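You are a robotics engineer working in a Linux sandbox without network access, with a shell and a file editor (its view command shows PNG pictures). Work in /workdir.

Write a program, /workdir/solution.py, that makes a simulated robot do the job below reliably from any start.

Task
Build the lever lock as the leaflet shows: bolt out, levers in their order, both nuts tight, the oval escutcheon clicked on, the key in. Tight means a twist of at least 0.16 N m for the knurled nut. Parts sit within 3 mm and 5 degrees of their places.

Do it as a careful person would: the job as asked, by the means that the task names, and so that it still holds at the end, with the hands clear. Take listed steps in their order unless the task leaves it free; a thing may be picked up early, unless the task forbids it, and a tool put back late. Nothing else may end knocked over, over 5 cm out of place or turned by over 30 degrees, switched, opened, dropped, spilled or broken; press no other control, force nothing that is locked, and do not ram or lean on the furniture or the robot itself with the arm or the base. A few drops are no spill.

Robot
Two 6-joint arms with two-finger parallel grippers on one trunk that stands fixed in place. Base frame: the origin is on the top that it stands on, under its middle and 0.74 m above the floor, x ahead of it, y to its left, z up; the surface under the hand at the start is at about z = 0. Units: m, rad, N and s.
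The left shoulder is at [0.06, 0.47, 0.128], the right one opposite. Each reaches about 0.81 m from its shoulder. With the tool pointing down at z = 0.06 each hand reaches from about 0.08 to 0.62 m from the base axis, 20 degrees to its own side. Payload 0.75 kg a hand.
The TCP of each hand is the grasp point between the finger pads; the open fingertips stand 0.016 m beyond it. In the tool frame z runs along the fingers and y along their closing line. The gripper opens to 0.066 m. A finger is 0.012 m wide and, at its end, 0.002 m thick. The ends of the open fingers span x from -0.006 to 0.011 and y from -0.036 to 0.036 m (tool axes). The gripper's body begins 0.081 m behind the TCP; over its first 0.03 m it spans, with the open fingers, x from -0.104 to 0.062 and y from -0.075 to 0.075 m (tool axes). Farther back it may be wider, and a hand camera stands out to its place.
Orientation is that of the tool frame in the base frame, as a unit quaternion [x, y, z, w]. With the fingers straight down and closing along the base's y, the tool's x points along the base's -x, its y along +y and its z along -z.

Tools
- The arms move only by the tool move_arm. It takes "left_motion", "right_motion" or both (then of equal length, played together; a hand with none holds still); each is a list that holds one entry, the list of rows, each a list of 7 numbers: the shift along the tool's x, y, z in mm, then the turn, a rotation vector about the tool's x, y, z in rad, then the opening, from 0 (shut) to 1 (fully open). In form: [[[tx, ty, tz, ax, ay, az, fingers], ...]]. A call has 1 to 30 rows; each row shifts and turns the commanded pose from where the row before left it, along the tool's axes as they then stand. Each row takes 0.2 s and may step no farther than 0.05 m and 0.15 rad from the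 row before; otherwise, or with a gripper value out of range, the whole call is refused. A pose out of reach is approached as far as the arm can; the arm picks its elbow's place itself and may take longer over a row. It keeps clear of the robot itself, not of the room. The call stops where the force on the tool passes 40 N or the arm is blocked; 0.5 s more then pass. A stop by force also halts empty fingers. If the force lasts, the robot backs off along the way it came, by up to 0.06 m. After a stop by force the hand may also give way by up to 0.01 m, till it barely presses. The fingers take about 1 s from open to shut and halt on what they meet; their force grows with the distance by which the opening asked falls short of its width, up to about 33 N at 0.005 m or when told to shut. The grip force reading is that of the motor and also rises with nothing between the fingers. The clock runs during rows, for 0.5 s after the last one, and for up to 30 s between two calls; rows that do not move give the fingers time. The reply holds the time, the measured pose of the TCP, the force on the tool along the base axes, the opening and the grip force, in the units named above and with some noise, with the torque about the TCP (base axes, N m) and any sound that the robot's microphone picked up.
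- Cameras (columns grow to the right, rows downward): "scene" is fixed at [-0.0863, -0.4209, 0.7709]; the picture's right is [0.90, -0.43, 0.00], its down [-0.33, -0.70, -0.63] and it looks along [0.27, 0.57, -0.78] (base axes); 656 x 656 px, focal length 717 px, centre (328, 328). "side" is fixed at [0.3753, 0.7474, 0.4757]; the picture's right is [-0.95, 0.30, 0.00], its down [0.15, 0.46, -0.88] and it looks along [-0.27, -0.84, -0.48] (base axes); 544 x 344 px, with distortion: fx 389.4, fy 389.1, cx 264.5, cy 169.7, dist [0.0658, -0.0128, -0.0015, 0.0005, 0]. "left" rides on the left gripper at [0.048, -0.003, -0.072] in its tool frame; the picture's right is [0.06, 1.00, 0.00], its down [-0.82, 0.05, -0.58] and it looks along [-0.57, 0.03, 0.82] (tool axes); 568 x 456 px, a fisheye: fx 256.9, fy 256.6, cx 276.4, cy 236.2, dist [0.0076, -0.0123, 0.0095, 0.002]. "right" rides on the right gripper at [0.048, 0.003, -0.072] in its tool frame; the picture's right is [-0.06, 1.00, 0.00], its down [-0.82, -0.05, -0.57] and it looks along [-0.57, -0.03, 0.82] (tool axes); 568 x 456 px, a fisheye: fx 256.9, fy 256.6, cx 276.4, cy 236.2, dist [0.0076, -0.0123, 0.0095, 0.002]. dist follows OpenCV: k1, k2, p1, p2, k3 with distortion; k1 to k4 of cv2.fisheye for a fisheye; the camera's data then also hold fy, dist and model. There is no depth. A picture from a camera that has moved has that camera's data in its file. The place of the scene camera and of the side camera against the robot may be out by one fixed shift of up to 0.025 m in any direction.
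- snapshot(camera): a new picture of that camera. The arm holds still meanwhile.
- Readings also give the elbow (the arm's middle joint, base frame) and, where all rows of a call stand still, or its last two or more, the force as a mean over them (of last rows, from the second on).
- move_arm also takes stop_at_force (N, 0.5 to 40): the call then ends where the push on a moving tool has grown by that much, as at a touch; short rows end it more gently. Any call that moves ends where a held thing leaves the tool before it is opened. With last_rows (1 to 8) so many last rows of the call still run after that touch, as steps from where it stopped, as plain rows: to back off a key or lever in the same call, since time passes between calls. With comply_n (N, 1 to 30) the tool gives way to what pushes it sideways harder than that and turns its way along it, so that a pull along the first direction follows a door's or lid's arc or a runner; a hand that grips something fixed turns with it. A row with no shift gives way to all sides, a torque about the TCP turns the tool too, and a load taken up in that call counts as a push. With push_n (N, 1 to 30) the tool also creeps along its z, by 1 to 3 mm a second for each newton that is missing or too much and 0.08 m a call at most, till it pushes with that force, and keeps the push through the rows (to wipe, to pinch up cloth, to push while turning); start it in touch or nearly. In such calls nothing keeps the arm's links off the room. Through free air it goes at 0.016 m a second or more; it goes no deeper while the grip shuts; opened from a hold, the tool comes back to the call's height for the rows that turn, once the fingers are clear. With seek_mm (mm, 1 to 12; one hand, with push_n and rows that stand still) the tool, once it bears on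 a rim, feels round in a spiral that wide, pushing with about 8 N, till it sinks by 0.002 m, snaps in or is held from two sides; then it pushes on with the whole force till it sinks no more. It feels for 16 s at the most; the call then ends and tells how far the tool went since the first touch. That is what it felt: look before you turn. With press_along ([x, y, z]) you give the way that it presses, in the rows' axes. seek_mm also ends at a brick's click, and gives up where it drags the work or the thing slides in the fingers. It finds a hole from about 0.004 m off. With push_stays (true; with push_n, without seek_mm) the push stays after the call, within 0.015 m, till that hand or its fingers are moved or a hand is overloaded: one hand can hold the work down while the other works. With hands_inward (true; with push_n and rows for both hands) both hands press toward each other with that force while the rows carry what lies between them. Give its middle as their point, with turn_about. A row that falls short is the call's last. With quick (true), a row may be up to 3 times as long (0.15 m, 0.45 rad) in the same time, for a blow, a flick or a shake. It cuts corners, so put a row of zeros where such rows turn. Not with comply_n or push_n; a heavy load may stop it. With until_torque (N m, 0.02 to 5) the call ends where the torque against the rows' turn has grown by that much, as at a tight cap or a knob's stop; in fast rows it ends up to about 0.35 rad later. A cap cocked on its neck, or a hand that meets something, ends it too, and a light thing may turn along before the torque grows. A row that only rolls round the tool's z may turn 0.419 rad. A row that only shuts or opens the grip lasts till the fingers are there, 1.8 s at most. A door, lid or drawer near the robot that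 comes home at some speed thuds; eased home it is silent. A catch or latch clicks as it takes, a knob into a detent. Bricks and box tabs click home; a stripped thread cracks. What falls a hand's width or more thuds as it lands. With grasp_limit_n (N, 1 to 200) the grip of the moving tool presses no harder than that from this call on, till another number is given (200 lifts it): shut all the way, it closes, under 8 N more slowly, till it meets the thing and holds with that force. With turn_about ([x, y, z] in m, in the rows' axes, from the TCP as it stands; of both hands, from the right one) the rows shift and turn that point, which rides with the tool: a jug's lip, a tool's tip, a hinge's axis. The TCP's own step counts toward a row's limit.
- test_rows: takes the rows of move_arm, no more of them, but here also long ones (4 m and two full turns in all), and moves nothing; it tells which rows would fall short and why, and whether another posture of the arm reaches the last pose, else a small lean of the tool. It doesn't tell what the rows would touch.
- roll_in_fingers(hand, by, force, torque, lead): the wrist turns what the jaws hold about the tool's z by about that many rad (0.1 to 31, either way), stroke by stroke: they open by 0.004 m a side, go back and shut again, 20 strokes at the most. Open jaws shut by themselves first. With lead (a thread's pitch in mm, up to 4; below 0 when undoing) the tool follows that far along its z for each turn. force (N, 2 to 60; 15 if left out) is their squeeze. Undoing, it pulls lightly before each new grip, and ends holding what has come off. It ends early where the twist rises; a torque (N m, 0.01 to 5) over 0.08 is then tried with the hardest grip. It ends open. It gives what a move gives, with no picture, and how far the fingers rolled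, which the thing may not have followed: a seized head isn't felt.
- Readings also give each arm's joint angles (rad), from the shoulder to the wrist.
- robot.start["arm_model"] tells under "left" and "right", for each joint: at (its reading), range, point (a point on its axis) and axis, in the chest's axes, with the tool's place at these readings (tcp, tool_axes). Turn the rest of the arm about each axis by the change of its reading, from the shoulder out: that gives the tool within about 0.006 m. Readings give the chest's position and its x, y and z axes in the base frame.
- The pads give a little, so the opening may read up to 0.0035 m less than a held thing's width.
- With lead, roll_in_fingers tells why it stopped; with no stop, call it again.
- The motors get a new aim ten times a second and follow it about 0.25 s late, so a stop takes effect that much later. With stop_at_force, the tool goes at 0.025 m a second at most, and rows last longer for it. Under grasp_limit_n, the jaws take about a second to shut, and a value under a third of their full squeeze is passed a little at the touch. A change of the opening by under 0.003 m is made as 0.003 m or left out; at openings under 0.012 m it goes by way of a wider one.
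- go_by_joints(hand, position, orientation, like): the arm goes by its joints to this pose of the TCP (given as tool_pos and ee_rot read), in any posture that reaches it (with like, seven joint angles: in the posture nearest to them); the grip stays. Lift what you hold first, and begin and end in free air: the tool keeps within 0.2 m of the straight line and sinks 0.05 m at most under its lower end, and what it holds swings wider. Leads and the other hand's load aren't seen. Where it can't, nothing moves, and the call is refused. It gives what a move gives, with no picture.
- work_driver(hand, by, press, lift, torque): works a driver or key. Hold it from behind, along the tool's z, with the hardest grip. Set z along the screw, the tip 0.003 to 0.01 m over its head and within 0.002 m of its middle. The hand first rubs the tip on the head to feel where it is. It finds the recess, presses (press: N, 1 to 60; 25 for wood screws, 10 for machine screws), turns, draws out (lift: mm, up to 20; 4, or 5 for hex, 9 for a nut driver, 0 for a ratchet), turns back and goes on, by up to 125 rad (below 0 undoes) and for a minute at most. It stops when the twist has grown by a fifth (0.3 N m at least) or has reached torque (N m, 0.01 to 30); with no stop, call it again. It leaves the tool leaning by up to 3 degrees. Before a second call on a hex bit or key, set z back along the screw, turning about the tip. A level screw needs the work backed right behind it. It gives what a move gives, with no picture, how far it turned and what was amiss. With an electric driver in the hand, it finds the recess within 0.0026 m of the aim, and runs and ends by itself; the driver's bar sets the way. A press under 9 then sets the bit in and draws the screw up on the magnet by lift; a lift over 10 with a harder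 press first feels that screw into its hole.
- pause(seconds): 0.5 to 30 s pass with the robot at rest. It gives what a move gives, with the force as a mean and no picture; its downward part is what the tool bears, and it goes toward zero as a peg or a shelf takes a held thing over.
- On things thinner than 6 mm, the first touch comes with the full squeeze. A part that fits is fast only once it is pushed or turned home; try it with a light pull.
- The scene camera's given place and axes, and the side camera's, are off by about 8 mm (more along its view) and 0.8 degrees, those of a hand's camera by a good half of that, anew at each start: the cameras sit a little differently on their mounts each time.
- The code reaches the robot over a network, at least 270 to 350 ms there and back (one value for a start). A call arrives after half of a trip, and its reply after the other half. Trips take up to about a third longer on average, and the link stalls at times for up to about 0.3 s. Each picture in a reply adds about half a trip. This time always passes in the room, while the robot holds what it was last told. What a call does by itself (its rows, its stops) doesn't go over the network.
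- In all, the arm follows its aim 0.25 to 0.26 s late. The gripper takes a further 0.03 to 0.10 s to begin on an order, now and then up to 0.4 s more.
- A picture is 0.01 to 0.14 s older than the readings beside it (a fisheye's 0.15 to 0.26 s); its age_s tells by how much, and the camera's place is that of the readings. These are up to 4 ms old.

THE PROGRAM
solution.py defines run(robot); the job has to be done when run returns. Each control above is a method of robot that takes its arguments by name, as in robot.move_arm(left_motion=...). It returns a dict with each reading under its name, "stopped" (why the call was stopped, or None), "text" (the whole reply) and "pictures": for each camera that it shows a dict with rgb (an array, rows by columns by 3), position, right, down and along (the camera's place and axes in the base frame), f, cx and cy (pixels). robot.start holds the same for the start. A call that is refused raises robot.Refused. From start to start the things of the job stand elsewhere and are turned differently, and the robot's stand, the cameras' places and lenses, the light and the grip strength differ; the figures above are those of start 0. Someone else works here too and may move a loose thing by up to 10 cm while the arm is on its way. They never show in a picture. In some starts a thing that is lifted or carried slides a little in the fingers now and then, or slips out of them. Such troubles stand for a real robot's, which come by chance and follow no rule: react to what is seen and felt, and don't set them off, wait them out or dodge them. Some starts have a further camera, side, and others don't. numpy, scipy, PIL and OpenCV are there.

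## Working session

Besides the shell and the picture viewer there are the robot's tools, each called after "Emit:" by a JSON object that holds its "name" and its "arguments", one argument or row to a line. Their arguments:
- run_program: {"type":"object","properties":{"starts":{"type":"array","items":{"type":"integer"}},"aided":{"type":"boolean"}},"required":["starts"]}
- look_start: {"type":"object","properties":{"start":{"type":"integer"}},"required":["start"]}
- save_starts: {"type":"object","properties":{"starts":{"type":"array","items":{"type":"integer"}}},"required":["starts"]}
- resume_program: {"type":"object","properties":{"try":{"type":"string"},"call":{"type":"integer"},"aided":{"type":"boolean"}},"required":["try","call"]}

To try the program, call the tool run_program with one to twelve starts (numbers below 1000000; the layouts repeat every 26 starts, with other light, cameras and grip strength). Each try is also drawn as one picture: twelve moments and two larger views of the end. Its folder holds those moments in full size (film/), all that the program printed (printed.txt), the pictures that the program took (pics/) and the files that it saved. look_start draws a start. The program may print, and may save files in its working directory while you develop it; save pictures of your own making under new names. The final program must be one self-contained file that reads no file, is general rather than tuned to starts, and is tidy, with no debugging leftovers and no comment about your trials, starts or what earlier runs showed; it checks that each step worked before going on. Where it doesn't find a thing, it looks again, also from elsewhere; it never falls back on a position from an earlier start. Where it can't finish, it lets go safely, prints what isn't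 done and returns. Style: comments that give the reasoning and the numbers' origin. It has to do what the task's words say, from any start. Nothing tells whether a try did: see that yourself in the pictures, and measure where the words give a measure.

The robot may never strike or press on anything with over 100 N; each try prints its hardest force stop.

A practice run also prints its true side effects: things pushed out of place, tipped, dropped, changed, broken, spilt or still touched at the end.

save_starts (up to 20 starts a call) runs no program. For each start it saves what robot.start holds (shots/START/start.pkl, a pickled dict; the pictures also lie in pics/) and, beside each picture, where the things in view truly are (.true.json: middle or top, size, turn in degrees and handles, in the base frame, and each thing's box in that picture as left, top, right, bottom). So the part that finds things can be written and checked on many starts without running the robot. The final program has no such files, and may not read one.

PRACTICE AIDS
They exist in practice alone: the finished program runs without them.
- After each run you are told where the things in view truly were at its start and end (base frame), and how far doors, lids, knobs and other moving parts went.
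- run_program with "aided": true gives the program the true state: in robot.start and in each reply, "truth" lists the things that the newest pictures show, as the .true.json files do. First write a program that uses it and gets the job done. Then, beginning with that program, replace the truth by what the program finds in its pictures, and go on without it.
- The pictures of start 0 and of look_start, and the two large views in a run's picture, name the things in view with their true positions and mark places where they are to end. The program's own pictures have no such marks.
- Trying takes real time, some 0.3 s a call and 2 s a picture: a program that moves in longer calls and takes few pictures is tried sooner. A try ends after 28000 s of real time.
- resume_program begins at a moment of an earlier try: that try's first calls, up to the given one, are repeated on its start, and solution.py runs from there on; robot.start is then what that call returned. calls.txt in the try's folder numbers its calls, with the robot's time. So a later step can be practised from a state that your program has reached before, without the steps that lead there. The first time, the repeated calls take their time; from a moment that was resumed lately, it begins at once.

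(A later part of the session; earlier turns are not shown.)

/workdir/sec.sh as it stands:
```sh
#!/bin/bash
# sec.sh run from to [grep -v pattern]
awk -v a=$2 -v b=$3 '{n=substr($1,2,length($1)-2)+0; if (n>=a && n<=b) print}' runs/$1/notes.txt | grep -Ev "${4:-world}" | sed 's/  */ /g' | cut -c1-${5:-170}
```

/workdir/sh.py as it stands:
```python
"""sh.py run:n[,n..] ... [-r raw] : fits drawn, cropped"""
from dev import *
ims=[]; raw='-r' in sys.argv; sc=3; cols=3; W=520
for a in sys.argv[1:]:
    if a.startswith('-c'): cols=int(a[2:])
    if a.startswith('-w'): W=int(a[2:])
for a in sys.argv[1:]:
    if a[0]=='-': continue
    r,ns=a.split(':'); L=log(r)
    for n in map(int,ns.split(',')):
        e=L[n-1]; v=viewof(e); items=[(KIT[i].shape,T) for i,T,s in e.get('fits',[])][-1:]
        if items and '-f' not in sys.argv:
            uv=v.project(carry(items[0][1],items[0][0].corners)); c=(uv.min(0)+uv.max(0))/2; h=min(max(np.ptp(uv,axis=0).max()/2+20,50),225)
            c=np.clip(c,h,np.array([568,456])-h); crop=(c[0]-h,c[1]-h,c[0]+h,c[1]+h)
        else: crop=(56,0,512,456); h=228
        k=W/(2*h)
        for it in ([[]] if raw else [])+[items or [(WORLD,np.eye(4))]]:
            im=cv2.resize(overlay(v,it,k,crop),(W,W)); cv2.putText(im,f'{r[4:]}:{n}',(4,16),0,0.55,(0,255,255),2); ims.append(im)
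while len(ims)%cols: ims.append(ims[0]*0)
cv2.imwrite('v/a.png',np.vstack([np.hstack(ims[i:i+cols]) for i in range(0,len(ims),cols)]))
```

```bash
cd /workdir; python3 sh.py 026_start131:13,15,17,19,21,25 -f -c3 -w450; cat runs/026_start131/printed.txt | head; grep -n "comb" runs/026_start131/notes.txt | cut -c1-200 | sed -n 10,60p
```

```text
[21] Trouble: no way to take the spring comb
[25] Trouble: no way to take the spring comb
[29] Trouble: no way to take the spring comb
[33] Trouble: no way to take the spring comb
[37] Trouble: no way to take the spring comb
[41] Trouble: no way to take the spring comb
[45] Trouble: no way to take the spring comb
[49] Trouble: no way to take the spring comb
[53] Trouble: no way to take the spring comb
[57] Trouble: no way to take the spring comb
59:[21] inspect spring comb True [-67.4 327.7   3.1] y139 t17
61:[21] PRINT Trouble: no way to take the spring comb
69:[25]   examine spring comb at [-67. 328.   3.] 1 [(0.82, 12), (0.69, 1), (0.62, 1), (0.57, 1)] | err [-223.9  272.1    6.3] yaw -107.4 tilt 12.3/98
70:[25] inspect spring comb True [-77.9 322.1   5.3] y135 t12
72:[25] PRINT Trouble: no way to take the spring comb
80:[29]   examine spring comb at [-78. 322.   6.] 1 [(0.7, 12), (0.61, 7), (0.6, 1), (0.58, 5)] | err [-215.1  278.7    9.5] yaw -107.6 tilt 12.3/98
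81:[29] inspect spring comb True [-69.1 328.7   8.5] y134 t12
83:[29] PRINT Trouble: no way to take the spring comb
91:[33]   examine spring comb at [-69. 329.   8.] 1 [(0.68, 13), (0.62, 6), (0.62, 1), (0.61, 7)] | err [-214.6  278.9    9.3] yaw -107.6 tilt 13.1/98
92:[33] inspect spring comb True [-68.6 328.9   8.3] y134 t13
94:[33] PRINT Trouble: no way to take the spring comb
102:[37]   examine spring comb at [-69. 329.   8.] 1 [(0.61, 11), (0.61, 15), (0.6, 8), (0.57, 1)] | err [-223.4  273.3    7.1] yaw -107.1 tilt 11.5/98
103:[37] inspect spring comb True [-77.4 323.3   6.1] y135 t12
105:[37] PRINT Trouble: no way to take the spring comb
113:[41]   examine spring comb at [-77. 323.   7.] 1 [(0.69, 12), (0.68, 1), (0.67, 1), (0.64, 6)] | err [-220.2  275.8    9.7] yaw -107.6 tilt 12.6/98
114:[41] inspect spring comb True [-74.2 325.8   8.7] y134 t13
116:[41] PRINT Trouble: no way to take the spring comb
124:[45]   examine spring comb at [-74. 326.   9.] 1 [(0.69, 1), (0.64, 1), (0.61, 5), (0.61, 1)] | err [-212.4  283.4    6.4] yaw -106.8 tilt 1.5/98
125:[45] inspect spring comb True [-66.4 333.4   5.4] y135 t0
127:[45] PRINT Trouble: no way to take the spring comb
135:[49]   examine spring comb at [-66. 333.   6.] 1 [(0.71, 1), (0.67, 5), (0.63, 8), (0.63, 10)] | err [-212.7  283.8    6.4] yaw -106.9 tilt 1.5/98
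136:[49] inspect spring comb True [-66.7 333.8   5.4] y135 t0
138:[49] PRINT Trouble: no way to take the spring comb
146:[53]   examine spring comb at [-67. 334.   6.] 1 [(0.7, 1), (0.63, 6), (0.62, 1), (0.62, 9)] | err [-213.8  282.     6.4] yaw -106.9 tilt 1.6/98
147:[53] inspect spring comb True [-67.8 332.    5.4] y135 t0
149:[53] PRINT Trouble: no way to take the spring comb
157:[57]   examine spring comb at [-68. 332.   5.] 1 [(0.73, 12), (0.68, 10), (0.66, 1), (0.61, 17)] | err [-222.3  274.6    7.6] yaw -106.3 tilt 12.8/98
158:[57] inspect spring comb True [-76.3 324.6   6.6] y136 t13
160:[57] PRINT Trouble: no way to take the spring comb
168:[61]   examine spring comb at [-76. 325.   7.] 1 [(0.79, 9), (0.65, 1), (0.62, 6), (0.61, 7)] | err [-220.1  275.     9.1] yaw -107.8 tilt 9.5/98
169:[61] inspect spring comb True [-74.1 325.    8.1] y134 t9
171:[61] PRINT Trouble: no way to take the spring comb
179:[65]   examine spring comb at [-74. 325.   8.] 1 [(0.83, 9), (0.67, 1), (0.66, 1), (0.61, 11)] | err [-219.3  275.7    9. ] yaw -107.9 tilt 9.3/98
180:[65] inspect spring comb True [-73.3 325.7   8. ] y134 t9
182:[65] PRINT Trouble: no way to take the spring comb
950:[586] PRINT BAD ['spring comb']
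```

View /workdir/v/a.png

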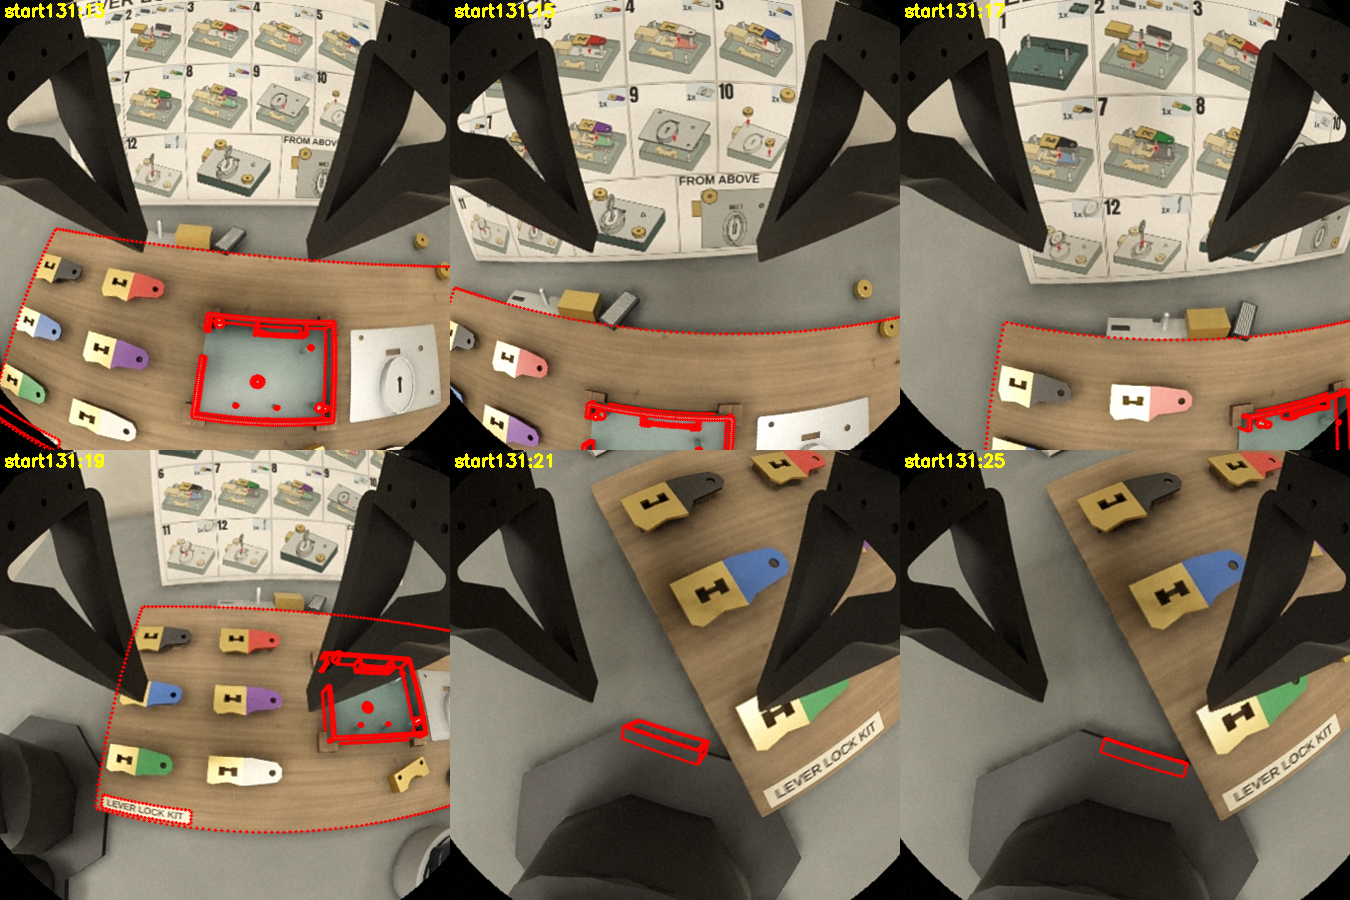

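```bash
cd /workdir; cat src/m_handling.py; cat src/f_arm.py
```

```text
# --------------------------------------------------------------------------------------
# Handling
# --------------------------------------------------------------------------------------

# How far a part may be from where it is expected: mm along and degrees about x, y and z.
AT_REST = (5, 5, 2, 1.5, 1.5, 6)
JUST_SEEN = (1.5, 1.5, 1.5, 1, 1, 2)
ON_ITS_PINS = (0.5, 0.5, 4, 2, 2, 3)
ON_A_RIM = (3, 3, 1.5, 3, 3, 5)
IN_HAND = (1, 0.7, 1, 1, 2, 1.5)        # in the tool's axes, at the pads
SLID = (6, 1, 6, 3, 10, 3)
TWISTED = (8, 2, 6, 6, 10, 10)


def slid_poses(view, shape, T, pads, others, twists):
    """For each swing of a held part about the pads and each twist, the likeliest slide between them."""
    shifts = grid(np.arange(-9, 9.1, 0.75), [0], np.arange(-5, 9.1, 0.7)) @ pads[:3, :3].T
    for twist, angle in itertools.product(twists, (0, 3, -3, 6, -6, 10, -10, 14, -14, 19, -19, 24, -24, 30, -30)):
        swung = pads @ turn(Y, angle) @ turn(Z, twist) @ inverse(pads) @ T
        outline = index, pixels, _, weights = view.outline(shape, swung, others)
        if len(index):
            slides = view.project(carry(swung, shape.points[index]) + shifts[:, None]) - pixels
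            scores = view.matches(outline, slides, 1) / weights.sum() - 0.005 * np.linalg.norm(shifts, axis=1)
            yield pose(shifts[scores.argmax()]) @ swung


def check_hand(scene, arm):
    """Sees how the part sits in the fingers. It is taken to sit as before, unless it is seen
    clearly better once it has slid between the pads or swung about them. Tells whether it is
    made out well enough to go by."""
    part = arm.held
    if not arm.holds:
        raise Trouble("the %s slipped out of the fingers" % part.name)
    view, others = scene.look(arm), scene.things(part)
    pads, prior = arm.tool @ shift(PAD, 0, TIP - 3), arm.tool @ inverse(arm.anchor)
    firm = doubt(IN_HAND, inverse(prior) @ pads)
    found = fit(part.shape, part.pose, [view], firm, prior=prior, others=others)
    # Where its sides are not parallel, a slide twists it too, and the pads come nearer together.
    twisted = part.name != "key" and (abs(arm.opening - arm.anchor_opening) > 0.5 or found.support < 0.55)
    loose = doubt(TWISTED if twisted else SLID, inverse(prior) @ pads)
    part.pose = found.pose
    if part.name == "key":          # its round bow rolls between the pads at a touch
        rolls = {a: shift(z=70) @ turn(Y, a) @ shift(z=-70) for a in range(-30, 31, 1)}
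        roll = rolls[max(rolls, key=lambda a: view.evidence(part.shape, part.pose @ rolls[a], others) - abs(a))]
        arm.anchor, prior = inverse(roll) @ arm.anchor, prior @ roll
        part.pose = fit(part.shape, part.pose @ roll, [view], firm, prior=prior, others=others).pose
    best = view.evidence(part.close_up, part.pose, others)
    best += 30 + 0.3 * max(best, 0)
    for T in slid_poses(view, part.close_up, prior, pads, others, (0, 5, -5, 10, -10) if twisted else (0,)):
        T = fit(part.close_up, T, [view], loose, (3, 2, 1.5)[not twisted:], prior, others).pose
        mm, degrees = gap(pads, T @ inverse(prior) @ pads)
        evidence = view.evidence(part.close_up, T, others) - 3 * mm - 2 * degrees
        if evidence > best:
            best, part.pose = evidence, T
            arm.anchor, arm.anchor_opening = inverse(T) @ arm.tool, arm.opening
    arm.hold = inverse(part.pose) @ arm.tool
    return part.name == "key" or fit(part.shape, part.pose, [view], firm, (1.5,), others=others).support > 0.48


def check_place(scene, arm, part, first):
    """Sees where exactly the part lies under the hand; gives by how much (mm, degrees) that differs."""
    view = scene.look(arm)
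    found = scene.track(part, [view], part.pose, *((AT_REST, 24) if first else (JUST_SEEN, 8)))
    if first:
        rate(part, found, [Foreground(view, scene.ground())], scene.relief(part), scene.things(part))
    # From close by, the upright key mirrors what is round it, so that few of its edges show.
    if found.rating < PLAUSIBLE - 0.1 and found.support < (0.3 if in_holder(part, found.pose) else 0.55):
        raise Trouble("the %s is not where it was" % part.name)
    before, part.pose = part.pose, part.levelled(found.pose)
    return part.apart(before, part.pose)


def pick(scene, part, take):
    arm = take.arm
    part.pose, arm.fingers = part.pose @ take.alike, take.opening
    for _ in range(3):
        scene.travel(arm, above(part.pose @ take.hold, LOOK))
        if max(check_place(scene, arm, part, True)) < 8:
            break
    arm.reach(above(part.pose @ take.hold, 12), 2.2)
    check_place(scene, arm, part, False)
    relief = scene.relief(part)
    rise = relief.rise(relief.settled(part.shape, part.pose) @ take.hold, (take.grip.width - 2, take.opening))
    tool = above(part.pose @ take.hold, np.clip(rise + take.grip.clear, 0, 2))
    if all(arm.reach(tool, within, stride=6) > within + 1.5 for within in (1.0, 1.5, 2.0)):
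        raise Trouble("the fingers do not get down beside the " + part.name)
    # The pads will centre the part between them and turn it square to them.
    miss = as_step(inverse(part.pose @ take.hold) @ arm.tool)
    arm.grip(0)
    arm.held, arm.anchor_opening = part, arm.opening
    # A rough grip's width is known only roughly. Far less than that, the pads may have the case's wall.
    arm.width = take.grip.width + take.rough * np.clip(arm.opening + 1 - take.grip.width, -3, 3)
    arm.hold = arm.anchor = take.hold @ as_pose(miss * (1, 0, 1, 0, 1, 0))
    if not arm.holds:
        raise Trouble("the grip missed the " + part.name)
    arm.reach(above(arm.tool, 40 if in_holder(part, part.pose) else 20), stride=8)
    check_hand(scene, arm)
    arm.anchor = arm.hold


def withdraw(arm, height=35):
    """Takes the hand straight up, as far towards that height as it reaches."""
    target = next(filter(arm.line, (above(arm.tool, share * height) for share in (1, 0.75, 0.5, 0.25))), None)
    if target is not None:
        arm.reach(target, 5, stride=10)


def let_go(scene, arm, spare):
    scene.carry_along(arm)
    arm.grip(arm.width + spare)
    arm.held = None
    withdraw(arm)
    arm.grip(WIDEST)


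def set_down(scene, arm, put):
    part = arm.held
    scene.travel(arm, above(put @ arm.hold, 12))
    check_hand(scene, arm)
    tool = put @ arm.hold
    arm.reach(above(tool, 5), 1.5)
    arm.reach(above(tool, max(scene.relief(part).rise(tool, (arm.width - 3, arm.width + 10)), -1)), stride=3, touching=True)
    let_go(scene, arm, 10)
    part.pose = put


def fetch(scene, part):
    """Gets the part into a hand, held so that it can be seated; gives that arm, or None if the
    part has fallen into its place."""
    for _ in range(7):
        # The first pictures, from afar, are only trusted for a part that can lie but one way.
        sure = not part.upset and part.pose is not None and (len(part.rests) == 1 or in_holder(part, part.pose))
        take = plan(scene, part) if sure else None
        if take is None:
            find(scene, part)
            if part.is_seated(part.pose, part.pinned):
                part.failures.append(part.pose @ part.grips[0].holds[0])    # in case a closer look disagrees
                return None
            take = plan(scene, part)
        if take is None:
            raise Trouble("no way to take the " + part.name)
        part.failures.append(part.pose @ take.alike @ take.hold)
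        pick(scene, part, take)
        part.failures.pop()
        if take.rough:
            part.upset = True
            get_rid_of(scene, take.arm)
        elif take.put is not None:
            set_down(scene, take.arm, take.put)
            part.pose = take.ends
        else:
            return take.arm
    raise Trouble("the %s does not come to lie upright" % part.name)


def wiggle(arm, seat, hold, radius):
    """Rubs a part over its seat, at the height at which it is held up and with a light push, in
    circles that grow and shrink, so that it finds its way in."""
    # Levelling a tilted part must not press it down; and a push far from the pads would tip it.
    level, path = shift(z=max((arm.tool - seat @ hold)[2, 3], (arm.tool @ inverse(hold) - seat)[2, 3])) @ seat, []
    newtons = 2 if np.hypot(*carry(hold, (PAD, 0, TIP))[:2]) > 40 else 4
    for a in np.linspace(0, 10 * np.pi, 51):
        size = radius * np.sin(a / 10)
        at = level @ shift(size * np.cos(a), size * np.sin(a)) @ turn(Z, 0.7 * size * np.sin(0.6 * a))
        path.append(arm.solve(at @ hold, arm.q, 0.1))
    if all(q is not None for q in path):
        arm.follow(np.array(path) + arm.push(newtons), stride=radius, touching=True)


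def align(scene, arm, hover):
    """Brings the held part to the pose over its seat, as exactly as friction allows."""
    for _ in range(6 if arm.held.name == "key" else 3):
        arm.reach(hover @ arm.hold, 0.8)
        clear = check_hand(scene, arm)
        off = as_step(inverse(hover) @ arm.held.pose)
        if clear and np.hypot(*off[:2]) < 0.9 and np.abs(off[3:]).max() < 1:
            return
    if not clear:
        raise Trouble("it is not clear how the %s sits in the fingers" % arm.held.name)


def sink(scene, arm, seat, height):
    """Lowers the held part to that height over its seat; tells whether it got there."""
    part, aim = arm.held, shift(z=height) @ seat
    short = 7 if part.name == "key" and height < 6 else 1.5         # a key that far in slides the rest by itself
    for radius in (0,) if part.name == "key" else (0, 1.4, 2.4):      # rubbing would only lever the key round
        if radius:
            wiggle(arm, seat, arm.hold, radius)
        arm.reach(aim @ arm.hold, stride=4, touching=True)
        check_hand(scene, arm)
        off = as_step(inverse(aim) @ part.pose)
        if off[2] < short and np.hypot(*off[3:5]) < 3:
            return True
    return False


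def lead_in(scene, arm):
    """Takes the held part over its pins or into its hole, down to where it is let go."""
    part = arm.held
    for _ in range(8 if part.name == "key" else 5):
        cost, seat, drop = seating(arm, part, arm.hold, arm.width, scene.relief(part), 1.5)
        if cost == np.inf:
            raise Trouble("the %s cannot be seated as it is held" % part.name)
        hover = shift(z=part.entry + (3 if arm is scene.left else 6)) @ seat
        if part.name == "cap":      # it will hide the case, so the hand takes its bearings beside it
            scene.travel(arm, shift(0, -50, 5) @ hover @ arm.hold)
            scene.look(arm)
        if max(gap(part.pose, hover)) > 8:
            scene.travel(arm, shift(z=5) @ hover @ arm.hold)
            check_hand(scene, arm)
        align(scene, arm, hover)
        if part.name == "nut":      # it only goes as far as the thread's start
            drop = THREAD
        heights = [h for h in (part.entry - 7, part.entry - 16) if h > drop + 3] + [drop]
        if all(sink(scene, arm, seat, height) for height in heights):
            return seat, drop
        arm.reach(shift(z=hover[2, 3] - part.pose[2, 3]) @ arm.tool, 3, stride=6)
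        check_hand(scene, arm)
    raise Trouble("the %s does not go in" % part.name)


def get_rid_of(scene, arm):
    """Sets the held part down: the key into its holder if it can, anything else on a free place,
    as nearly flat as the hand can lay it, or in the last resort right where it is."""
    part, relief = arm.held, scene.relief(arm.held, planning=True)
    if part.name == "key" and lean_of(arm.hold) < 65 and strain(arm, shift(*HOLDER) @ arm.hold, 40) < np.inf:
        scene.travel(arm, shift(*HOLDER, 36) @ arm.hold)
        for _ in range(4):
            align(scene, arm, shift(*HOLDER, 30))
            if sink(scene, arm, shift(*HOLDER), 20) and sink(scene, arm, shift(*HOLDER), 2):
                return let_go(scene, arm, 12)
            arm.reach(above(arm.tool, 10), 3)
    rests, turned = part.rests[part.name == "key":], pose(axes=part.pose[:3, :3])
    left = turned @ inverse(min(rests, key=lambda rest: tilt_of(turned @ inverse(rest)) + tilt_of(rest) / 6))
    tipped = turn(np.cross(left[:3, 2], Z), min(tilt_of(left), 25)) @ turned       # so that it topples flat
    options = [(setting(arm, put, arm.hold, arm.width, relief, 15) + gap(put, part.pose)[1] / 30 + extra, put)
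               for rest, extra in [(rest, 0) for rest in rests] + [(tipped, 4), (turned, 10)]
               for put in stages(part, rest, relief)]
    for cost, put in sorted(options, key=lambda option: option[0])[:20:4]:
        with contextlib.suppress(NoWay):
            if cost < np.inf:
                return set_down(scene, arm, put)
    arm.reach(relief.lowered(part.shape, part.pose) @ arm.hold, stride=4, touching=True)
    let_go(scene, arm, 10)


def put_away(scene, arm):
    """After trouble: frees the hand, and sets down what it still holds."""
    part = arm.held
    scene.carry_along(arm)
    if arm.holds:
        withdraw(arm, max(RIM + 20 - carry(part.pose, part.shape.corners)[:, 2].min(), 1))
        check_hand(scene, arm)
        get_rid_of(scene, arm)
    elif arm not in scene.parked:
        if part:                    # it will have fallen straight down
            part.pose = scene.relief(part).lowered(part.shape, part.pose)
        arm.held = None
        arm.grip(max(arm.opening + 4, arm.fingers))
        if arm.tool[2, 3] < 65:
            withdraw(arm, 70 - arm.tool[2, 3])

# --------------------------------------------------------------------------------------
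# An arm: where its tool truly is, and how to get it somewhere in spite of friction
# --------------------------------------------------------------------------------------

# Friction holds a joint until its command is this far ahead (rad); measured by reversing it.
BAND = np.array([6, 9, 7, 2.5, 2, 6]) / 1000
STIFFNESS = np.array([200, 280, 175, 80, 80, 80])       # N m per rad, from pushes on the cap
LEVERAGE = np.array([400, 400, 350, 200, 200, 60])      # mm that the work moves per rad, roughly
STRAIGHT = 0.27                     # the robot stretches its elbow no farther than this (rad)
WANDER = 0.003                      # the part of a reading's error that changes with posture (rad)
UPSET = np.diag(np.r_[3, 3, 1, [0.006] * 6, [WANDER] * 6] ** 2)     # added doubt when the board is not where expected


class Trouble(Exception):
    """A step did not go as it should."""


class NoWay(Trouble):
    """The hand cannot get there from where it is."""


class Arm:
    """The true joint angles are taken as the readings plus a fixed and a wandering error. A
    Kalman filter learns both, and where the base stands, from every picture of the board."""

    def __init__(self, robot, hand):
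        self.robot, self.hand = robot, hand
        self.chain = Chain(robot.start, hand)
        self.mount = None           # the camera's pose in the tool frame
        self.state = np.r_[0, 0, TABLE, np.zeros(12)]
        self.cov = np.diag(np.r_[30, 30, 3, [0.03] * 6, [WANDER] * 6] ** 2)
        self.band, self.slack = BAND.copy(), np.zeros(6)
        self.fingers = WIDEST       # the opening asked for
        self.held = self.hold = self.width = None       # a part, the tool's pose in its frame, its width
        self.anchor = None          # that pose as it was first seen, or last seen to change
        self.anchor_opening = None  # and the opening then
        self.heard = ""
        self.read(robot.start)
        self.q_seen = self.q

    def read(self, reply):
        # The tool's position is given more finely than the angles are, so it refines them.
        q = np.array(reply[self.hand + "_joint angles"])[MOVING]
        T, J = self.chain.jacobian(q)
        self.q = q + np.linalg.pinv(J[:3]) @ (1000 * np.array(reply[self.hand + "_tool_pos"]) - T[:3, 3])
        self.opening = 1000 * reply[self.hand + "_opening"]
        self.heard += str(reply.get("heard") or "")
        return reply

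    def fading(self, q):
        """How much of the wandering error that was seen last still holds at q."""
        apart = (q - self.q_seen) ** 2
        return np.exp(-np.sqrt(apart + 0.2 * apart[:5].sum()) / 0.5)

    def error(self, q):
        return self.state[3:9] + self.fading(q) * self.state[9:]

    def tool_at(self, q):
        return pose(self.state[:3]) @ self.chain.forward(q + self.error(q))

    @property
    def tool(self):
        return self.tool_at(self.q)

    def solve(self, target, near=None, room=1, opening=None):
        """The readings at which the tool is truly at the target, or None. Only the posture with
        the elbow up and the wrist bent down is used. Plans keep well away from limits and
        straight joints, so that corrections, which ask for less `room`, are always possible."""
        chain = self.chain
        target = pose(-self.state[:3]) @ target
        if near is None:
            near = np.array([chain.zero[0], 0.2, 1.4, 0, 1.5, 0])
            T, points, axes = chain.spread(near)
            now, then = T[:3, 3] - points[0], (target @ shift(z=-200))[:3, 3] - points[0]
            near[0] += axes[0, 2] * np.arctan2(cross2(now, then), now[:2] @ then[:2])
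            T, _, axes = chain.spread(near)
            near[5] = axes[5] @ T[:3, 2] * np.radians(yaw_of(inverse(T) @ target))
        q = chain.solve(target, near)
        if q is None:
            return None
        q = q - self.error(q - self.error(q))
        q[5] = np.radians(wrap(np.degrees(q[5])))
        spare = np.minimum(q - chain.limits[:, 0], chain.limits[:, 1] - q).min()
        spares = spare / 0.06, (q[2] - STRAIGHT) / 0.16, q[4] / 0.15, (2.3 - abs(q[3])) / 0.4, self.clearance(q, opening) / 8
        return q if min(spares) > room else None

    def clearance(self, q, opening=None):
        """How many mm the hand is from its own shoulder, and the forearm from the trunk, as the
        robot reckons it."""
        tool, joints, _ = self.chain.spread(q)
        points = carry(tool, np.vstack([*both_fingers(FINGER, opening or self.fingers or self.opening), GUARDED]))
        out = np.linalg.norm(points[:, :2] - joints[0, :2], axis=1)
        forearm = np.linalg.norm(np.linspace(joints[2], joints[4], 12)[:, :2], axis=1).min() - 45
        return min(forearm, *(np.maximum(out - radius, points[:, 2] - height).min() for radius, height in SHOULDER))

    def line(self, target, start=None, step=8):
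        """Joint angles along the straight line from `start` to the target, or None."""
        path = [self.q if start is None else start]
        here = self.tool_at(path[0])
        way = as_step(inverse(here) @ target)
        count = int(np.linalg.norm(way) / step) + 1
        for i in range(count):
            path.append(self.solve(here @ as_pose(way * (i + 1) / count), path[-1], 0.1))
            if path[-1] is None or np.abs(path[-1] - path[-2]).max() > 0.6:
                return None
        return path[1:]

    def play(self, commands, **options):
        """Sends the arm through the joint commands, of which the first is the present one.
        Gives whether they ran to their end."""
        poses = [self.chain.forward(command) for command in commands]
        steps = [as_step(inverse(a) @ b) for a, b in zip(poses, poses[1:])]
        rows = [np.r_[step[:3], np.radians(step[3:]), min(self.fingers / WIDEST, 1)].tolist() for step in steps]
        for i in range(0, len(rows), 30):
            reply = self.read(self.robot.move_arm(**{self.hand + "_motion": [rows[i:i + 30]]}, **options))
            if reply["stopped"] or "out of reach" in reply["text"]:
                return False
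        return True

    def follow(self, path, stride=30, touching=False, **options):
        """Moves along a path of joint angles, eased at both ends, `stride` mm a row at most.
        Each moving joint's command runs ahead by its friction band and falls back at the end,
        so that the joint does not creep on. Gives whether the move ran to its end."""
        path = np.array([self.q, *path])
        moving = np.ptp(path, axis=0) * LEVERAGE > 0.12
        path[:, ~moving] = self.q[~moving]
        steps = np.array([gap(*map(self.chain.forward, pair)) for pair in zip(path, path[1:])])
        # A row may turn by 8.6 degrees, which is worth 50 mm of shift.
        covered = np.r_[0, np.cumsum(np.maximum(steps[:, 0], 5.8 * steps[:, 1]) + 1e-6)]
        count = int(1.5 * covered[-1] / stride) + 2
        part = np.linspace(0, 1, count + 1)
        rows = np.column_stack([np.interp(covered[-1] * part ** 2 * (3 - 2 * part), covered, q) for q in path.T])
        ways = np.sign(np.diff(rows, axis=0))
        ahead = rows + self.band * np.vstack([ways[0], ways])
        done = self.play([self.q + self.slack, *ahead, ahead[-1], path[-1]], **options)
        miss = path[-1] - self.q
        if not done:
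            self.slack = np.zeros(6)
        elif touching:
            self.slack = miss
        else:                       # a long move's miss is mostly the command's drift, a short one's friction
            friction = np.interp(covered[-1], (3, 30), (0.65, 0.25))
            self.slack = np.clip(np.where(moving, friction, 1) * miss, -self.band, self.band)
            self.band = np.clip(self.band + 0.17 * np.clip(miss * ways[-1], -0.003, 0.003), 0.4 * BAND, 2 * BAND)
        return done

    def reach(self, target, within=np.inf, **options):
        """Goes straight to the target, and corrects till the readings are `within` mm of it; height
        and turn count half. It stops trying when something is in the way. Gives what is left."""
        miss = np.inf
        for _ in range(4):
            path = self.line(target)
            if path is None:
                raise Trouble("out of the %s arm's reach" % self.hand)
            if not self.follow(path, **options):
                raise Trouble("the %s hand was stopped" % self.hand)
            tool, before = self.tool, miss
            miss = np.linalg.norm([*(tool - target)[:3, 3] * (1, 1, 0.5), 0.5 * gap(tool, target)[1]])
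            if miss < within or miss > max(0.8 * before, 2.5):
                break
        return miss

    def push(self, newtons):
        """How far the joints' commands have to be ahead for the tool to push straight down. As the
        joints are not equally soft, a command straight below it would also shove it sideways."""
        return -self.chain.jacobian(self.q)[1][2] * newtons / 1000 / STIFFNESS

    def press(self, newtons):
        start, command = self.q + self.slack, self.q + self.push(newtons)
        done = self.play([*np.linspace(start, command, 5), command, command, command])
        self.slack = (command - self.q) * done

    def grip(self, opening):
        self.fingers = float(np.clip(opening, 0, WIDEST))
        self.play([self.q + self.slack] * 4)

    @property
    def holds(self):
        """Whether the part is still between the pads, which give by up to 3.5 mm."""
        return self.held is not None and self.opening > 0.6 and abs(self.opening + 1 - self.width) < 5

    def snapshot(self):
        return View(self.robot.snapshot(camera=self.hand)["pictures"][self.hand])

    def place(self, view):
        """Gives a picture just taken its camera's pose in the world."""
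        view.pose = self.tool @ self.mount
        blank_fingers(view, self.tool, self.opening)
        return view

    def doubts(self, extra=0):
        """Brings the filter to the present posture. Gives how the world seems to move with each
        of the filter's unknowns, and the covariance of that seeming pose."""
        fade = np.r_[np.ones(9), self.fading(self.q)]
        self.state, self.q_seen = fade * self.state, self.q
        self.cov = np.outer(fade, fade) * self.cov + np.diag(WANDER ** 2 * (1 - fade ** 2))
        _, points, axes = self.chain.spread(self.q + self.error(self.q))
        twists = np.vstack([np.cross(points + self.state[:3], axes).T, np.degrees(axes.T)])
        H = -np.c_[np.eye(6, 3), twists, twists]
        return H, H @ (self.cov + extra) @ H.T + doubt((0.1, 0.1, 0.1, 0.05, 0.05, 0.05), self.tool)

    def learn(self, view, world):
        """Takes in a fit of the world's fixed things to a picture just taken."""
        H, cov = self.doubts()
        gain = self.cov @ H.T @ np.linalg.inv(cov)
        self.cov = self.cov - gain @ (cov - world.cov) @ gain.T
        camera = inverse(world.pose) @ view.pose
        for _ in range(2):          # twice, as large first errors are not linear
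            self.state = self.state + gain @ as_step(self.tool @ self.mount @ inverse(camera))
        view.pose = self.tool @ self.mount
```

```bash
cd /workdir; ./sec.sh 026_start144 19 75 'world|examine|search' 200 | head -70; echo; ./sec.sh 026_start152 19 130 'world|search' 170 | grep -v "^\[19\]" | grep -v "move " | head -90
```

```text
[19] move 377.1 miss [ 0.4 0.19 -2.47] 0.64deg F [-2.7, 2.5, -0.2] open 66.0
[20] inspect spring comb True [ 156.7 -130.5 2.1] y85 t8
[20] take right 1.1 lean 17 [ 6.41 0. 21.83 -0. -165. -0. ] 60 [ -95. -60. 0. -0. -0. -150.] 21.6s
[20] -- pick
[21] move 448.0 miss [-1.76 0.77 -2.92] 1.05deg F [0.1, 0.0, 0.3] open 66.0
[23] move 454.6 miss [ 1.24 -2.16 -5.76] 0.96deg F [-0.4, -0.1, 0.8] open 60.1
[24] track spring comb 0.84 n158 d [ 0.92 0.77 0.78 0.04 -0.49 -1.21] | err [ 0.5 -1.4 3.2] yaw -1.4 tilt 8.0/0
[24] rating 0.95
[25] move 31.5 miss [ 0.05 -0.29 -5.29] 0.46deg F [0.5, 0.4, 0.2] open 60.1
[26] move 5.3 miss [-0.17 -1.88 -6.91] 0.70deg F [1.7, 2.3, -0.7] open 60.1
[27] track spring comb 0.74 n160 d [-0.61 0.46 -0.65 0.22 0.66 -0.1 ] | err [ 0.9 -1. 2.4] yaw -1.5 tilt 7.8/0
[28] move 6.1 miss [1.89 0.54 3.89] 0.50deg F [0.8, 0.2, -0.6] open 60.1
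[29] move 4.4 miss [0.89 0.56 3.8 ] 0.39deg F [1.3, -0.1, 0.4] open 60.1
[30] move 3.9 miss [0.47 0.07 3.76] 0.45deg F [1.0, 1.5, 4.6] open 60.3
[31] move 3.8 miss [-0.23 -0.24 3.97] 0.28deg F [-0.1, -1.7, 5.2] open 60.3
[32] grip 0 -> 43.6 32.4
[33] move 20.2 miss [-0.64 -3.29 -7.46] 1.13deg F [-2.7, -1.9, -1.5] open 43.6
[34] hand spring comb 0.71 n136 d [ 0.3 0.18 0.54 0.47 1.23 -2.43] seat [ 110.78 -120.62 -1.02 -8.02 5.5 -98.18] | err [-0.1 1.5 1.4] yaw -0.4 tilt 8.6/2
[34] -- set_down
[38] move 267.3 miss [ 2.54 -1.44 -1.46] 1.11deg F [0.6, 2.0, -0.3] open 42.9
[39] hand spring comb 0.78 n133 d [-1.47 -0.16 0.26 -0.22 5.63 1.06] seat [-135.1 -54.34 8.3 -5.62 -2.64 -148.83] | err [-0.8 0.2 3.8] yaw 0.1 tilt 4.6/1
[40] move 8.6 miss [ 0.76 -2.24 -1.05] 0.43deg F [-0.6, -1.2, -0.5] open 42.9
[41] move 2.6 miss [0.4 2.26 0.63] 0.25deg F [1.0, 2.4, 0.0] open 42.9
[42] move 2.4 miss [-0.29 0.77 -0.07] 0.42deg F [-0.3, 0.3, 1.1] open 42.9
[42] PRINT Trouble: out of the right arm's reach
[42] -- put_away
[42] -- put_away
[43] move 38.2 miss [-0.09 -2.74 -6.54] 1.00deg F [0.4, 3.0, 0.1] open 42.9
[44] hand spring comb 0.75 n133 d [-0.39 -0.07 0.04 -0.16 0.19 0.75] seat [-138.04 -52.25 33.88 -0.46 -1.08 -149.07] | err [-0.3 -0.1 5.4] yaw -0.1 tilt 0.9/4
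[44] -- set_down
[44] -- set_down
[44] -- set_down
[44] -- set_down
[44] -- set_down
[45] move 36.6 miss [0.63 2.46 5.83] 0.62deg F [0.5, 2.7, -0.3] open 42.9
[46] grip 54.0 -> 53.9 0.0
[47] move 35.0 miss [-1.15 -1.08 0.54] 0.45deg F [0.1, -1.5, -1.1] open 53.9
[48] grip 66.0 -> 66.0 0.0
[48] -- find
[48] inspect spring comb False [-94.6 -59.5 15.7] y-149 t0
[48] PRINT Trouble: the spring comb was not found
[48] -- put_away
[48] -- put_away
[49] grip 70.0 -> 66.0 0.1
[49] -- find
[49] PRINT Trouble: the spring comb was not found
[49] -- put_away
[49] -- put_away
[50] grip 70.0 -> 66.0 0.0
[50] -- find
[50] PRINT Trouble: the spring comb was not found
[50] -- put_away
[50] -- put_away
[51] grip 70.0 -> 66.0 0.0
[51] -- find
[51] PRINT Trouble: the spring comb was not found
[51] -- put_away
[51] -- put_away
[52] grip 70.0 -> 66.0 0.1
[52] -- find
[52] PRINT Trouble: the spring comb was not found
[52] -- put_away
[52] -- put_away
[53] grip 70.0 -> 66.0 0.0
[53] -- find
[53] PRINT Trouble: the spring comb was not found
[53] -- put_away
[53] -- put_away
[54] grip 70.0 -> 66.0 0.2
[54] -- find

[22] examine spring comb at [ 175. -121. -2.] 1 [(1.18, 0), (1.18, 0), (0.54, 89), (0.47, 90)] | err [ 0. 1.4 -0.7] yaw -0.6 tilt 0.5/0
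[22] inspect spring comb True [ 174. -118.6 -2.7] y4 t0
[22] take right 0.5 lean 0 [ 0.55 0. 29. 0. 180. 0. ] 60 [-95. -60. 0. 0. 0. 30.] 11.7s
[22] -- pick
[26] track spring comb 0.63 n163 d [ 0.57 -1.8 1.35 -0.33 -0.75 0.22] | err [ 0.6 -0.3 0.8] yaw -0.4 tilt 0.8/0
[26] rating 0.76
[28] track spring comb 0.66 n167 d [-0.17 0.58 0.41 -0.13 0.2 -0. ] | err [0.4 0.3 1.3] yaw -0.4 tilt 0.2/0
[31] grip 0 -> 42.8 32.8
[33] hand spring comb 0.74 n143 d [ 0.35 0.12 -0.53 -0.11 -0.61 -0.12] seat [ 130.22 -112.38 -2.23 -1.18 1.25 4.54] | err [0.2 0.8 1.3] yaw -0.5 tilt 1.7/1
[33] -- set_down
[35] hand spring comb 0.81 n143 d [ 0.05 -0. -0.26 -0.05 0.2 -0.01] seat [-136.28 -50.95 9.66 -0.25 -0.77 30.07] | err [ 0.3 0.1 -0.8] yaw 0.1 tilt 0.8/2
[38] grip 54.0 -> 53.8 0.0
[41] grip 66.0 -> 65.8 0.0
[41] -- find
[46] examine spring comb at [-95. -60. 10.] 1 [(1.12, 0), (1.12, 0), (1.0, 0), (0.41, 89)] | err [-0.1 -0.2 0.1] yaw -0.0 tilt 0.1/0
[46] inspect spring comb True [-94.1 -61.2 10.1] y30 t0
[46] take left 9.4 lean 0 [ -5.75 -0. 29. -180. 0. 0. ] 60 None 0.6s
[46] -- pick
[49] track spring comb 0.74 n162 d [-0.13 -0. 0.51 -0.21 0.58 -0.24] | err [-0. -0.2 0. ] yaw 179.7 tilt 0.6/0
[49] rating 1.02
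[51] track spring comb 0.68 n165 d [-0.26 -0. -0.18 -0.1 0.53 0.97] | err [ 0.1 -0.2 -0.2] yaw -179.3 tilt 0.5/0
[53] grip 0 -> 42.8 33.1
[55] hand spring comb 0.67 n144 d [-0.74 -0.09 -0.19 0.09 2.35 -0.33] seat [-137.39 -48.56 11.89 3.01 2.02 -149.69] | err [0.1 0.1 0.4] yaw -179.7 tilt 2.7/1
[55] -- lead_in
[59] hand spring comb 0.69 n145 d [ 0.14 0.02 -0.11 0.03 -0.66 -0.13] seat [-0.34 -2.64 24.99 -0.63 -0.45 0.13] | err [-0.7 0.5 -0.5] yaw -179.9 tilt 0.8/3
[64] hand spring comb 0.64 n145 d [ 0.39 0.17 -0.12 -0.07 -2.61 0.11] seat [ 2.4 -0.45 19.4 -0.03 -2.86 -0.06] | err [-0.3 0.6 -0.1] yaw 179.9 tilt 2.9/3
[67] hand spring comb 0.77 n126 d [-0.06 0.04 0.09 -0.03 0.39 -0.16] seat [ 0.11 -0.41 18.4 0.03 0.31 -0.41] | err [-0.1 0.6 -0.1] yaw 179.6 tilt 0.3/0
[69] hand spring comb 0.74 n87 d [-0.37 -0.18 0.09 0.1 2.43 0.17] seat [-0.53 -3.06 14.29 -0.6 2.14 0.09] | err [-0.4 0. -0.2] yaw -179.9 tilt 2.2/1
[69] -- wiggle
[74] hand spring comb 0.71 n84 d [ 0.08 -0.07 -0.28 -0.11 0.14 0.23] seat [-1.37 -0.67 7.51 0.2 0.15 0.46] | err [-0.6 -0.7 -1. ] yaw -179.5 tilt 0.2/2
[76] hand spring comb 0.75 n78 d [ 0.01 -0.02 -0.03 0.04 -0.03 -0.05] seat [-1.06 -0.09 2.46 -0.22 -0.05 0.27] | err [-1.3 -0.1 -1. ] yaw -179.7 tilt 0.2/2
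[77] grip 47.0 -> 46.8 0.1
[79] grip 66.0 -> 65.8 0.0
[79] -- check_seat
[80] track spring comb 0.80 n67 d [-0.05 0.03 0.2 0.01 0.86 0.07] | err [-0.2 0. -0.3] yaw -179.9 tilt 0.9/0
[80] ===== ward block 673 s
[80] -- find
[85] examine ward block at [-149. -320. 3.] 1 [(1.12, 15), (1.11, 14), (1.07, 19), (0.75, 0)] | err [-0.7 -0.4 1.6] yaw -0.6 tilt 15.8/16
[85] inspect ward block True [-148.7 -320.4 3.6] y168 t16
[85] take right 0.7 lean 6 [ 5. 12.64 21.26 -122.05 -122.05 -10.68] 38 [ 85. -20. 0. 0. 0. 0.] 16.0s
[85] -- pick
[87] track ward block 0.82 n152 d [-0.29 -0.16 0.7 -0.04 -0.03 0.28] | err [-0.5 -0.6 1. ] yaw -0.3 tilt 15.8/16
[87] rating 0.96
[89] track ward block 0.84 n147 d [ 0.16 0. -0.1 0.05 -0.14 -0.15] | err [-0.6 -0.5 1. ] yaw -0.5 tilt 15.8/16
[91] grip 0 -> 21.4 33.3
[93] hand ward block 0.66 n118 d [ 0.14 0.24 -0.04 -0.06 0.03 -0.36] seat [-108.42 -328.86 10.12 -3.8 -22.53 166.83] | err [-0.9 -0.9 0.7] yaw 0.3 tilt 15.5/15
[93] -- set_down
[96] hand ward block 0.84 n121 d [-0.6 -0.38 0.61 -0.34 3.7 -0.09] seat [119.58 -25.2 15.65 -2.97 0.13 0.04] | err [0.6 0.2 1.6] yaw 0.0 tilt 3.0/3
[100] grip 32.0 -> 32.3 0.0
[103] grip 66.0 -> 66.0 0.0
[103] -- find
[107] examine ward block at [ 90. -20. 8.] 1 [(0.46, 91), (0.46, 88), (0.44, 92), (0.38, 88)] | err [ -2.1 -6.7 -13.3] yaw -177.7 tilt 91.1/2
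[110] examine ward block at [ 90. -20. 8.] 2 [(0.33, 0), (0.31, 0), (0.31, 90), (0.31, 89)] | err [ 1.6 -1.5 -15.5] yaw 1.4 tilt 0.2/2
[110] inspect ward block False [ 90. -20. 8.] y0 t0
[118] examine ward block at [ 84. -36. 6.] 3 [(0.44, 0), (0.44, 0), (0.31, 0), (0.3, 90)] | err [ 0.3 -0.1 -15.3] yaw -0.5 tilt 0.7/2
[118] examine ward block at [ 82. -94. 6.] 3 [(0.5, 88), (0.5, 91), (0.46, 88), (0.45, 91)] | err [-11.9 -76.1 -13.9] yaw -2.0 tilt 89.0/2
[118] examine ward block at [ 272. -272. -6.] 3 [(0.33, 90), (0.33, 89), (0.32, 0), (0.31, 90)] | err [ 194.9 -260.7 -26.1] yaw -135.8 tilt 90.1/2
[118] examine ward block at [ 248. -258. -6.] 3 [(-0.07, 89), (-0.11, 90), (-0.15, 89), (-0.15, 90)] | err [ 155.6 -229.3 0.5] yaw 51.1 tilt 89.9/2
[118] examine ward block at [288. 238. -6.] 3 [(0.61, 0), (0.6, 89), (0.6, 90), (0.59, 89)] | err [217.4 266. -28.6] yaw -57.7 tilt 0.1/2
[118] examine ward block at [262. 220. -6.] 3 [(0.53, 90), (0.53, 89), (0.47, 0), (0.45, 0)] | err [187.7 240.7 -26. ] yaw -69.7 tilt 90.1/2
[122] examine ward block at [305. 243. -4.] 1 [(-0.19, 90), (-0.2, 90), (-0.22, 89), (-0.22, 90)] | err [202.5 249.6 -25.9] yaw 164.9 tilt 90.0/2
[125] examine ward block at [305. 243. -4.] 2 [(-0.23, 89), (-0.23, 89), (-0.24, 90), (-0.24, 90)] | err [203.3 248.6 -26. ] yaw 173.3 tilt 90.0/2
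[125] inspect ward block False [305.4 243. -3.6] y-52 t0
[125] examine ward block at [ 84. -36. 6.] 3 [(0.44, 0), (0.44, 0), (0.31, 0), (0.3, 90)] | err [ 0.3 -0.1 -15.3] yaw -0.5 tilt 0.7/2
[125] examine ward block at [ 82. -94. 6.] 3 [(0.5, 88), (0.5, 91), (0.46, 88), (0.45, 91)] | err [-11.9 -76.1 -13.9] yaw -2.0 tilt 89.0/2
[125] examine ward block at [ 272. -272. -6.] 3 [(0.33, 90), (0.33, 89), (0.32, 0), (0.31, 90)] | err [ 194.9 -260.7 -26.1] yaw -135.8 tilt 90.1/2
[125] examine ward block at [ 248. -258. -6.] 3 [(-0.07, 89), (-0.11, 90), (-0.15, 89), (-0.15, 90)] | err [ 155.6 -229.3 0.5] yaw 51.1 tilt 89.9/2
[125] examine ward block at [288. 238. -6.] 3 [(0.61, 0), (0.6, 89), (0.6, 90), (0.59, 89)] | err [217.4 266. -28.6] yaw -57.7 tilt 0.1/2
[125] examine ward block at [262. 220. -6.] 3 [(0.53, 90), (0.53, 89), (0.47, 0), (0.45, 0)] | err [187.7 240.7 -26. ] yaw -69.7 tilt 90.1/2
[127] examine ward block at [276. 218. -1.] 1 [(-0.15, 0), (-0.19, 90), (-0.19, 89), (-0.22, 89)] | err [177.4 229.2 -28.9] yaw 82.2 tilt 0.0/2
[127] inspect ward block False [275.7 217.7 -1. ] y-64 t90
[127] examine ward block at [ 84. -36. 6.] 3 [(0.44, 0), (0.44, 0), (0.31, 0), (0.3, 90)] | err [ 0.3 -0.1 -15.3] yaw -0.5 tilt 0.7/2
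[127] examine ward block at [ 82. -94. 6.] 3 [(0.5, 88), (0.5, 91), (0.46, 88), (0.45, 91)] | err [-11.9 -76.1 -13.9] yaw -2.0 tilt 89.0/2
[127] examine ward block at [ 272. -272. -6.] 3 [(0.33, 90), (0.33, 89), (0.32, 0), (0.31, 90)] | err [ 194.9 -260.7 -26.1] yaw -135.8 tilt 90.1/2
[127] examine ward block at [ 248. -258. -6.] 3 [(-0.07, 89), (-0.11, 90), (-0.15, 89), (-0.15, 90)] | err [ 155.6 -229.3 0.5] yaw 51.1 tilt 89.9/2
[127] examine ward block at [288. 238. -6.] 3 [(0.61, 0), (0.6, 89), (0.6, 90), (0.59, 89)] | err [217.4 266. -28.6] yaw -57.7 tilt 0.1/2
[127] examine ward block at [262. 220. -6.] 3 [(0.53, 90), (0.53, 89), (0.47, 0), (0.45, 0)] | err [187.7 240.7 -26. ] yaw -69.7 tilt 90.1/2
[130] examine ward block at [ 76. -99. 11.] 1 [(0.63, 1), (0.63, 87), (0.6, 92), (0.6, 86)] | err [ -6.8 -81.1 -16. ] yaw 177.7 tilt 1.2/2
```

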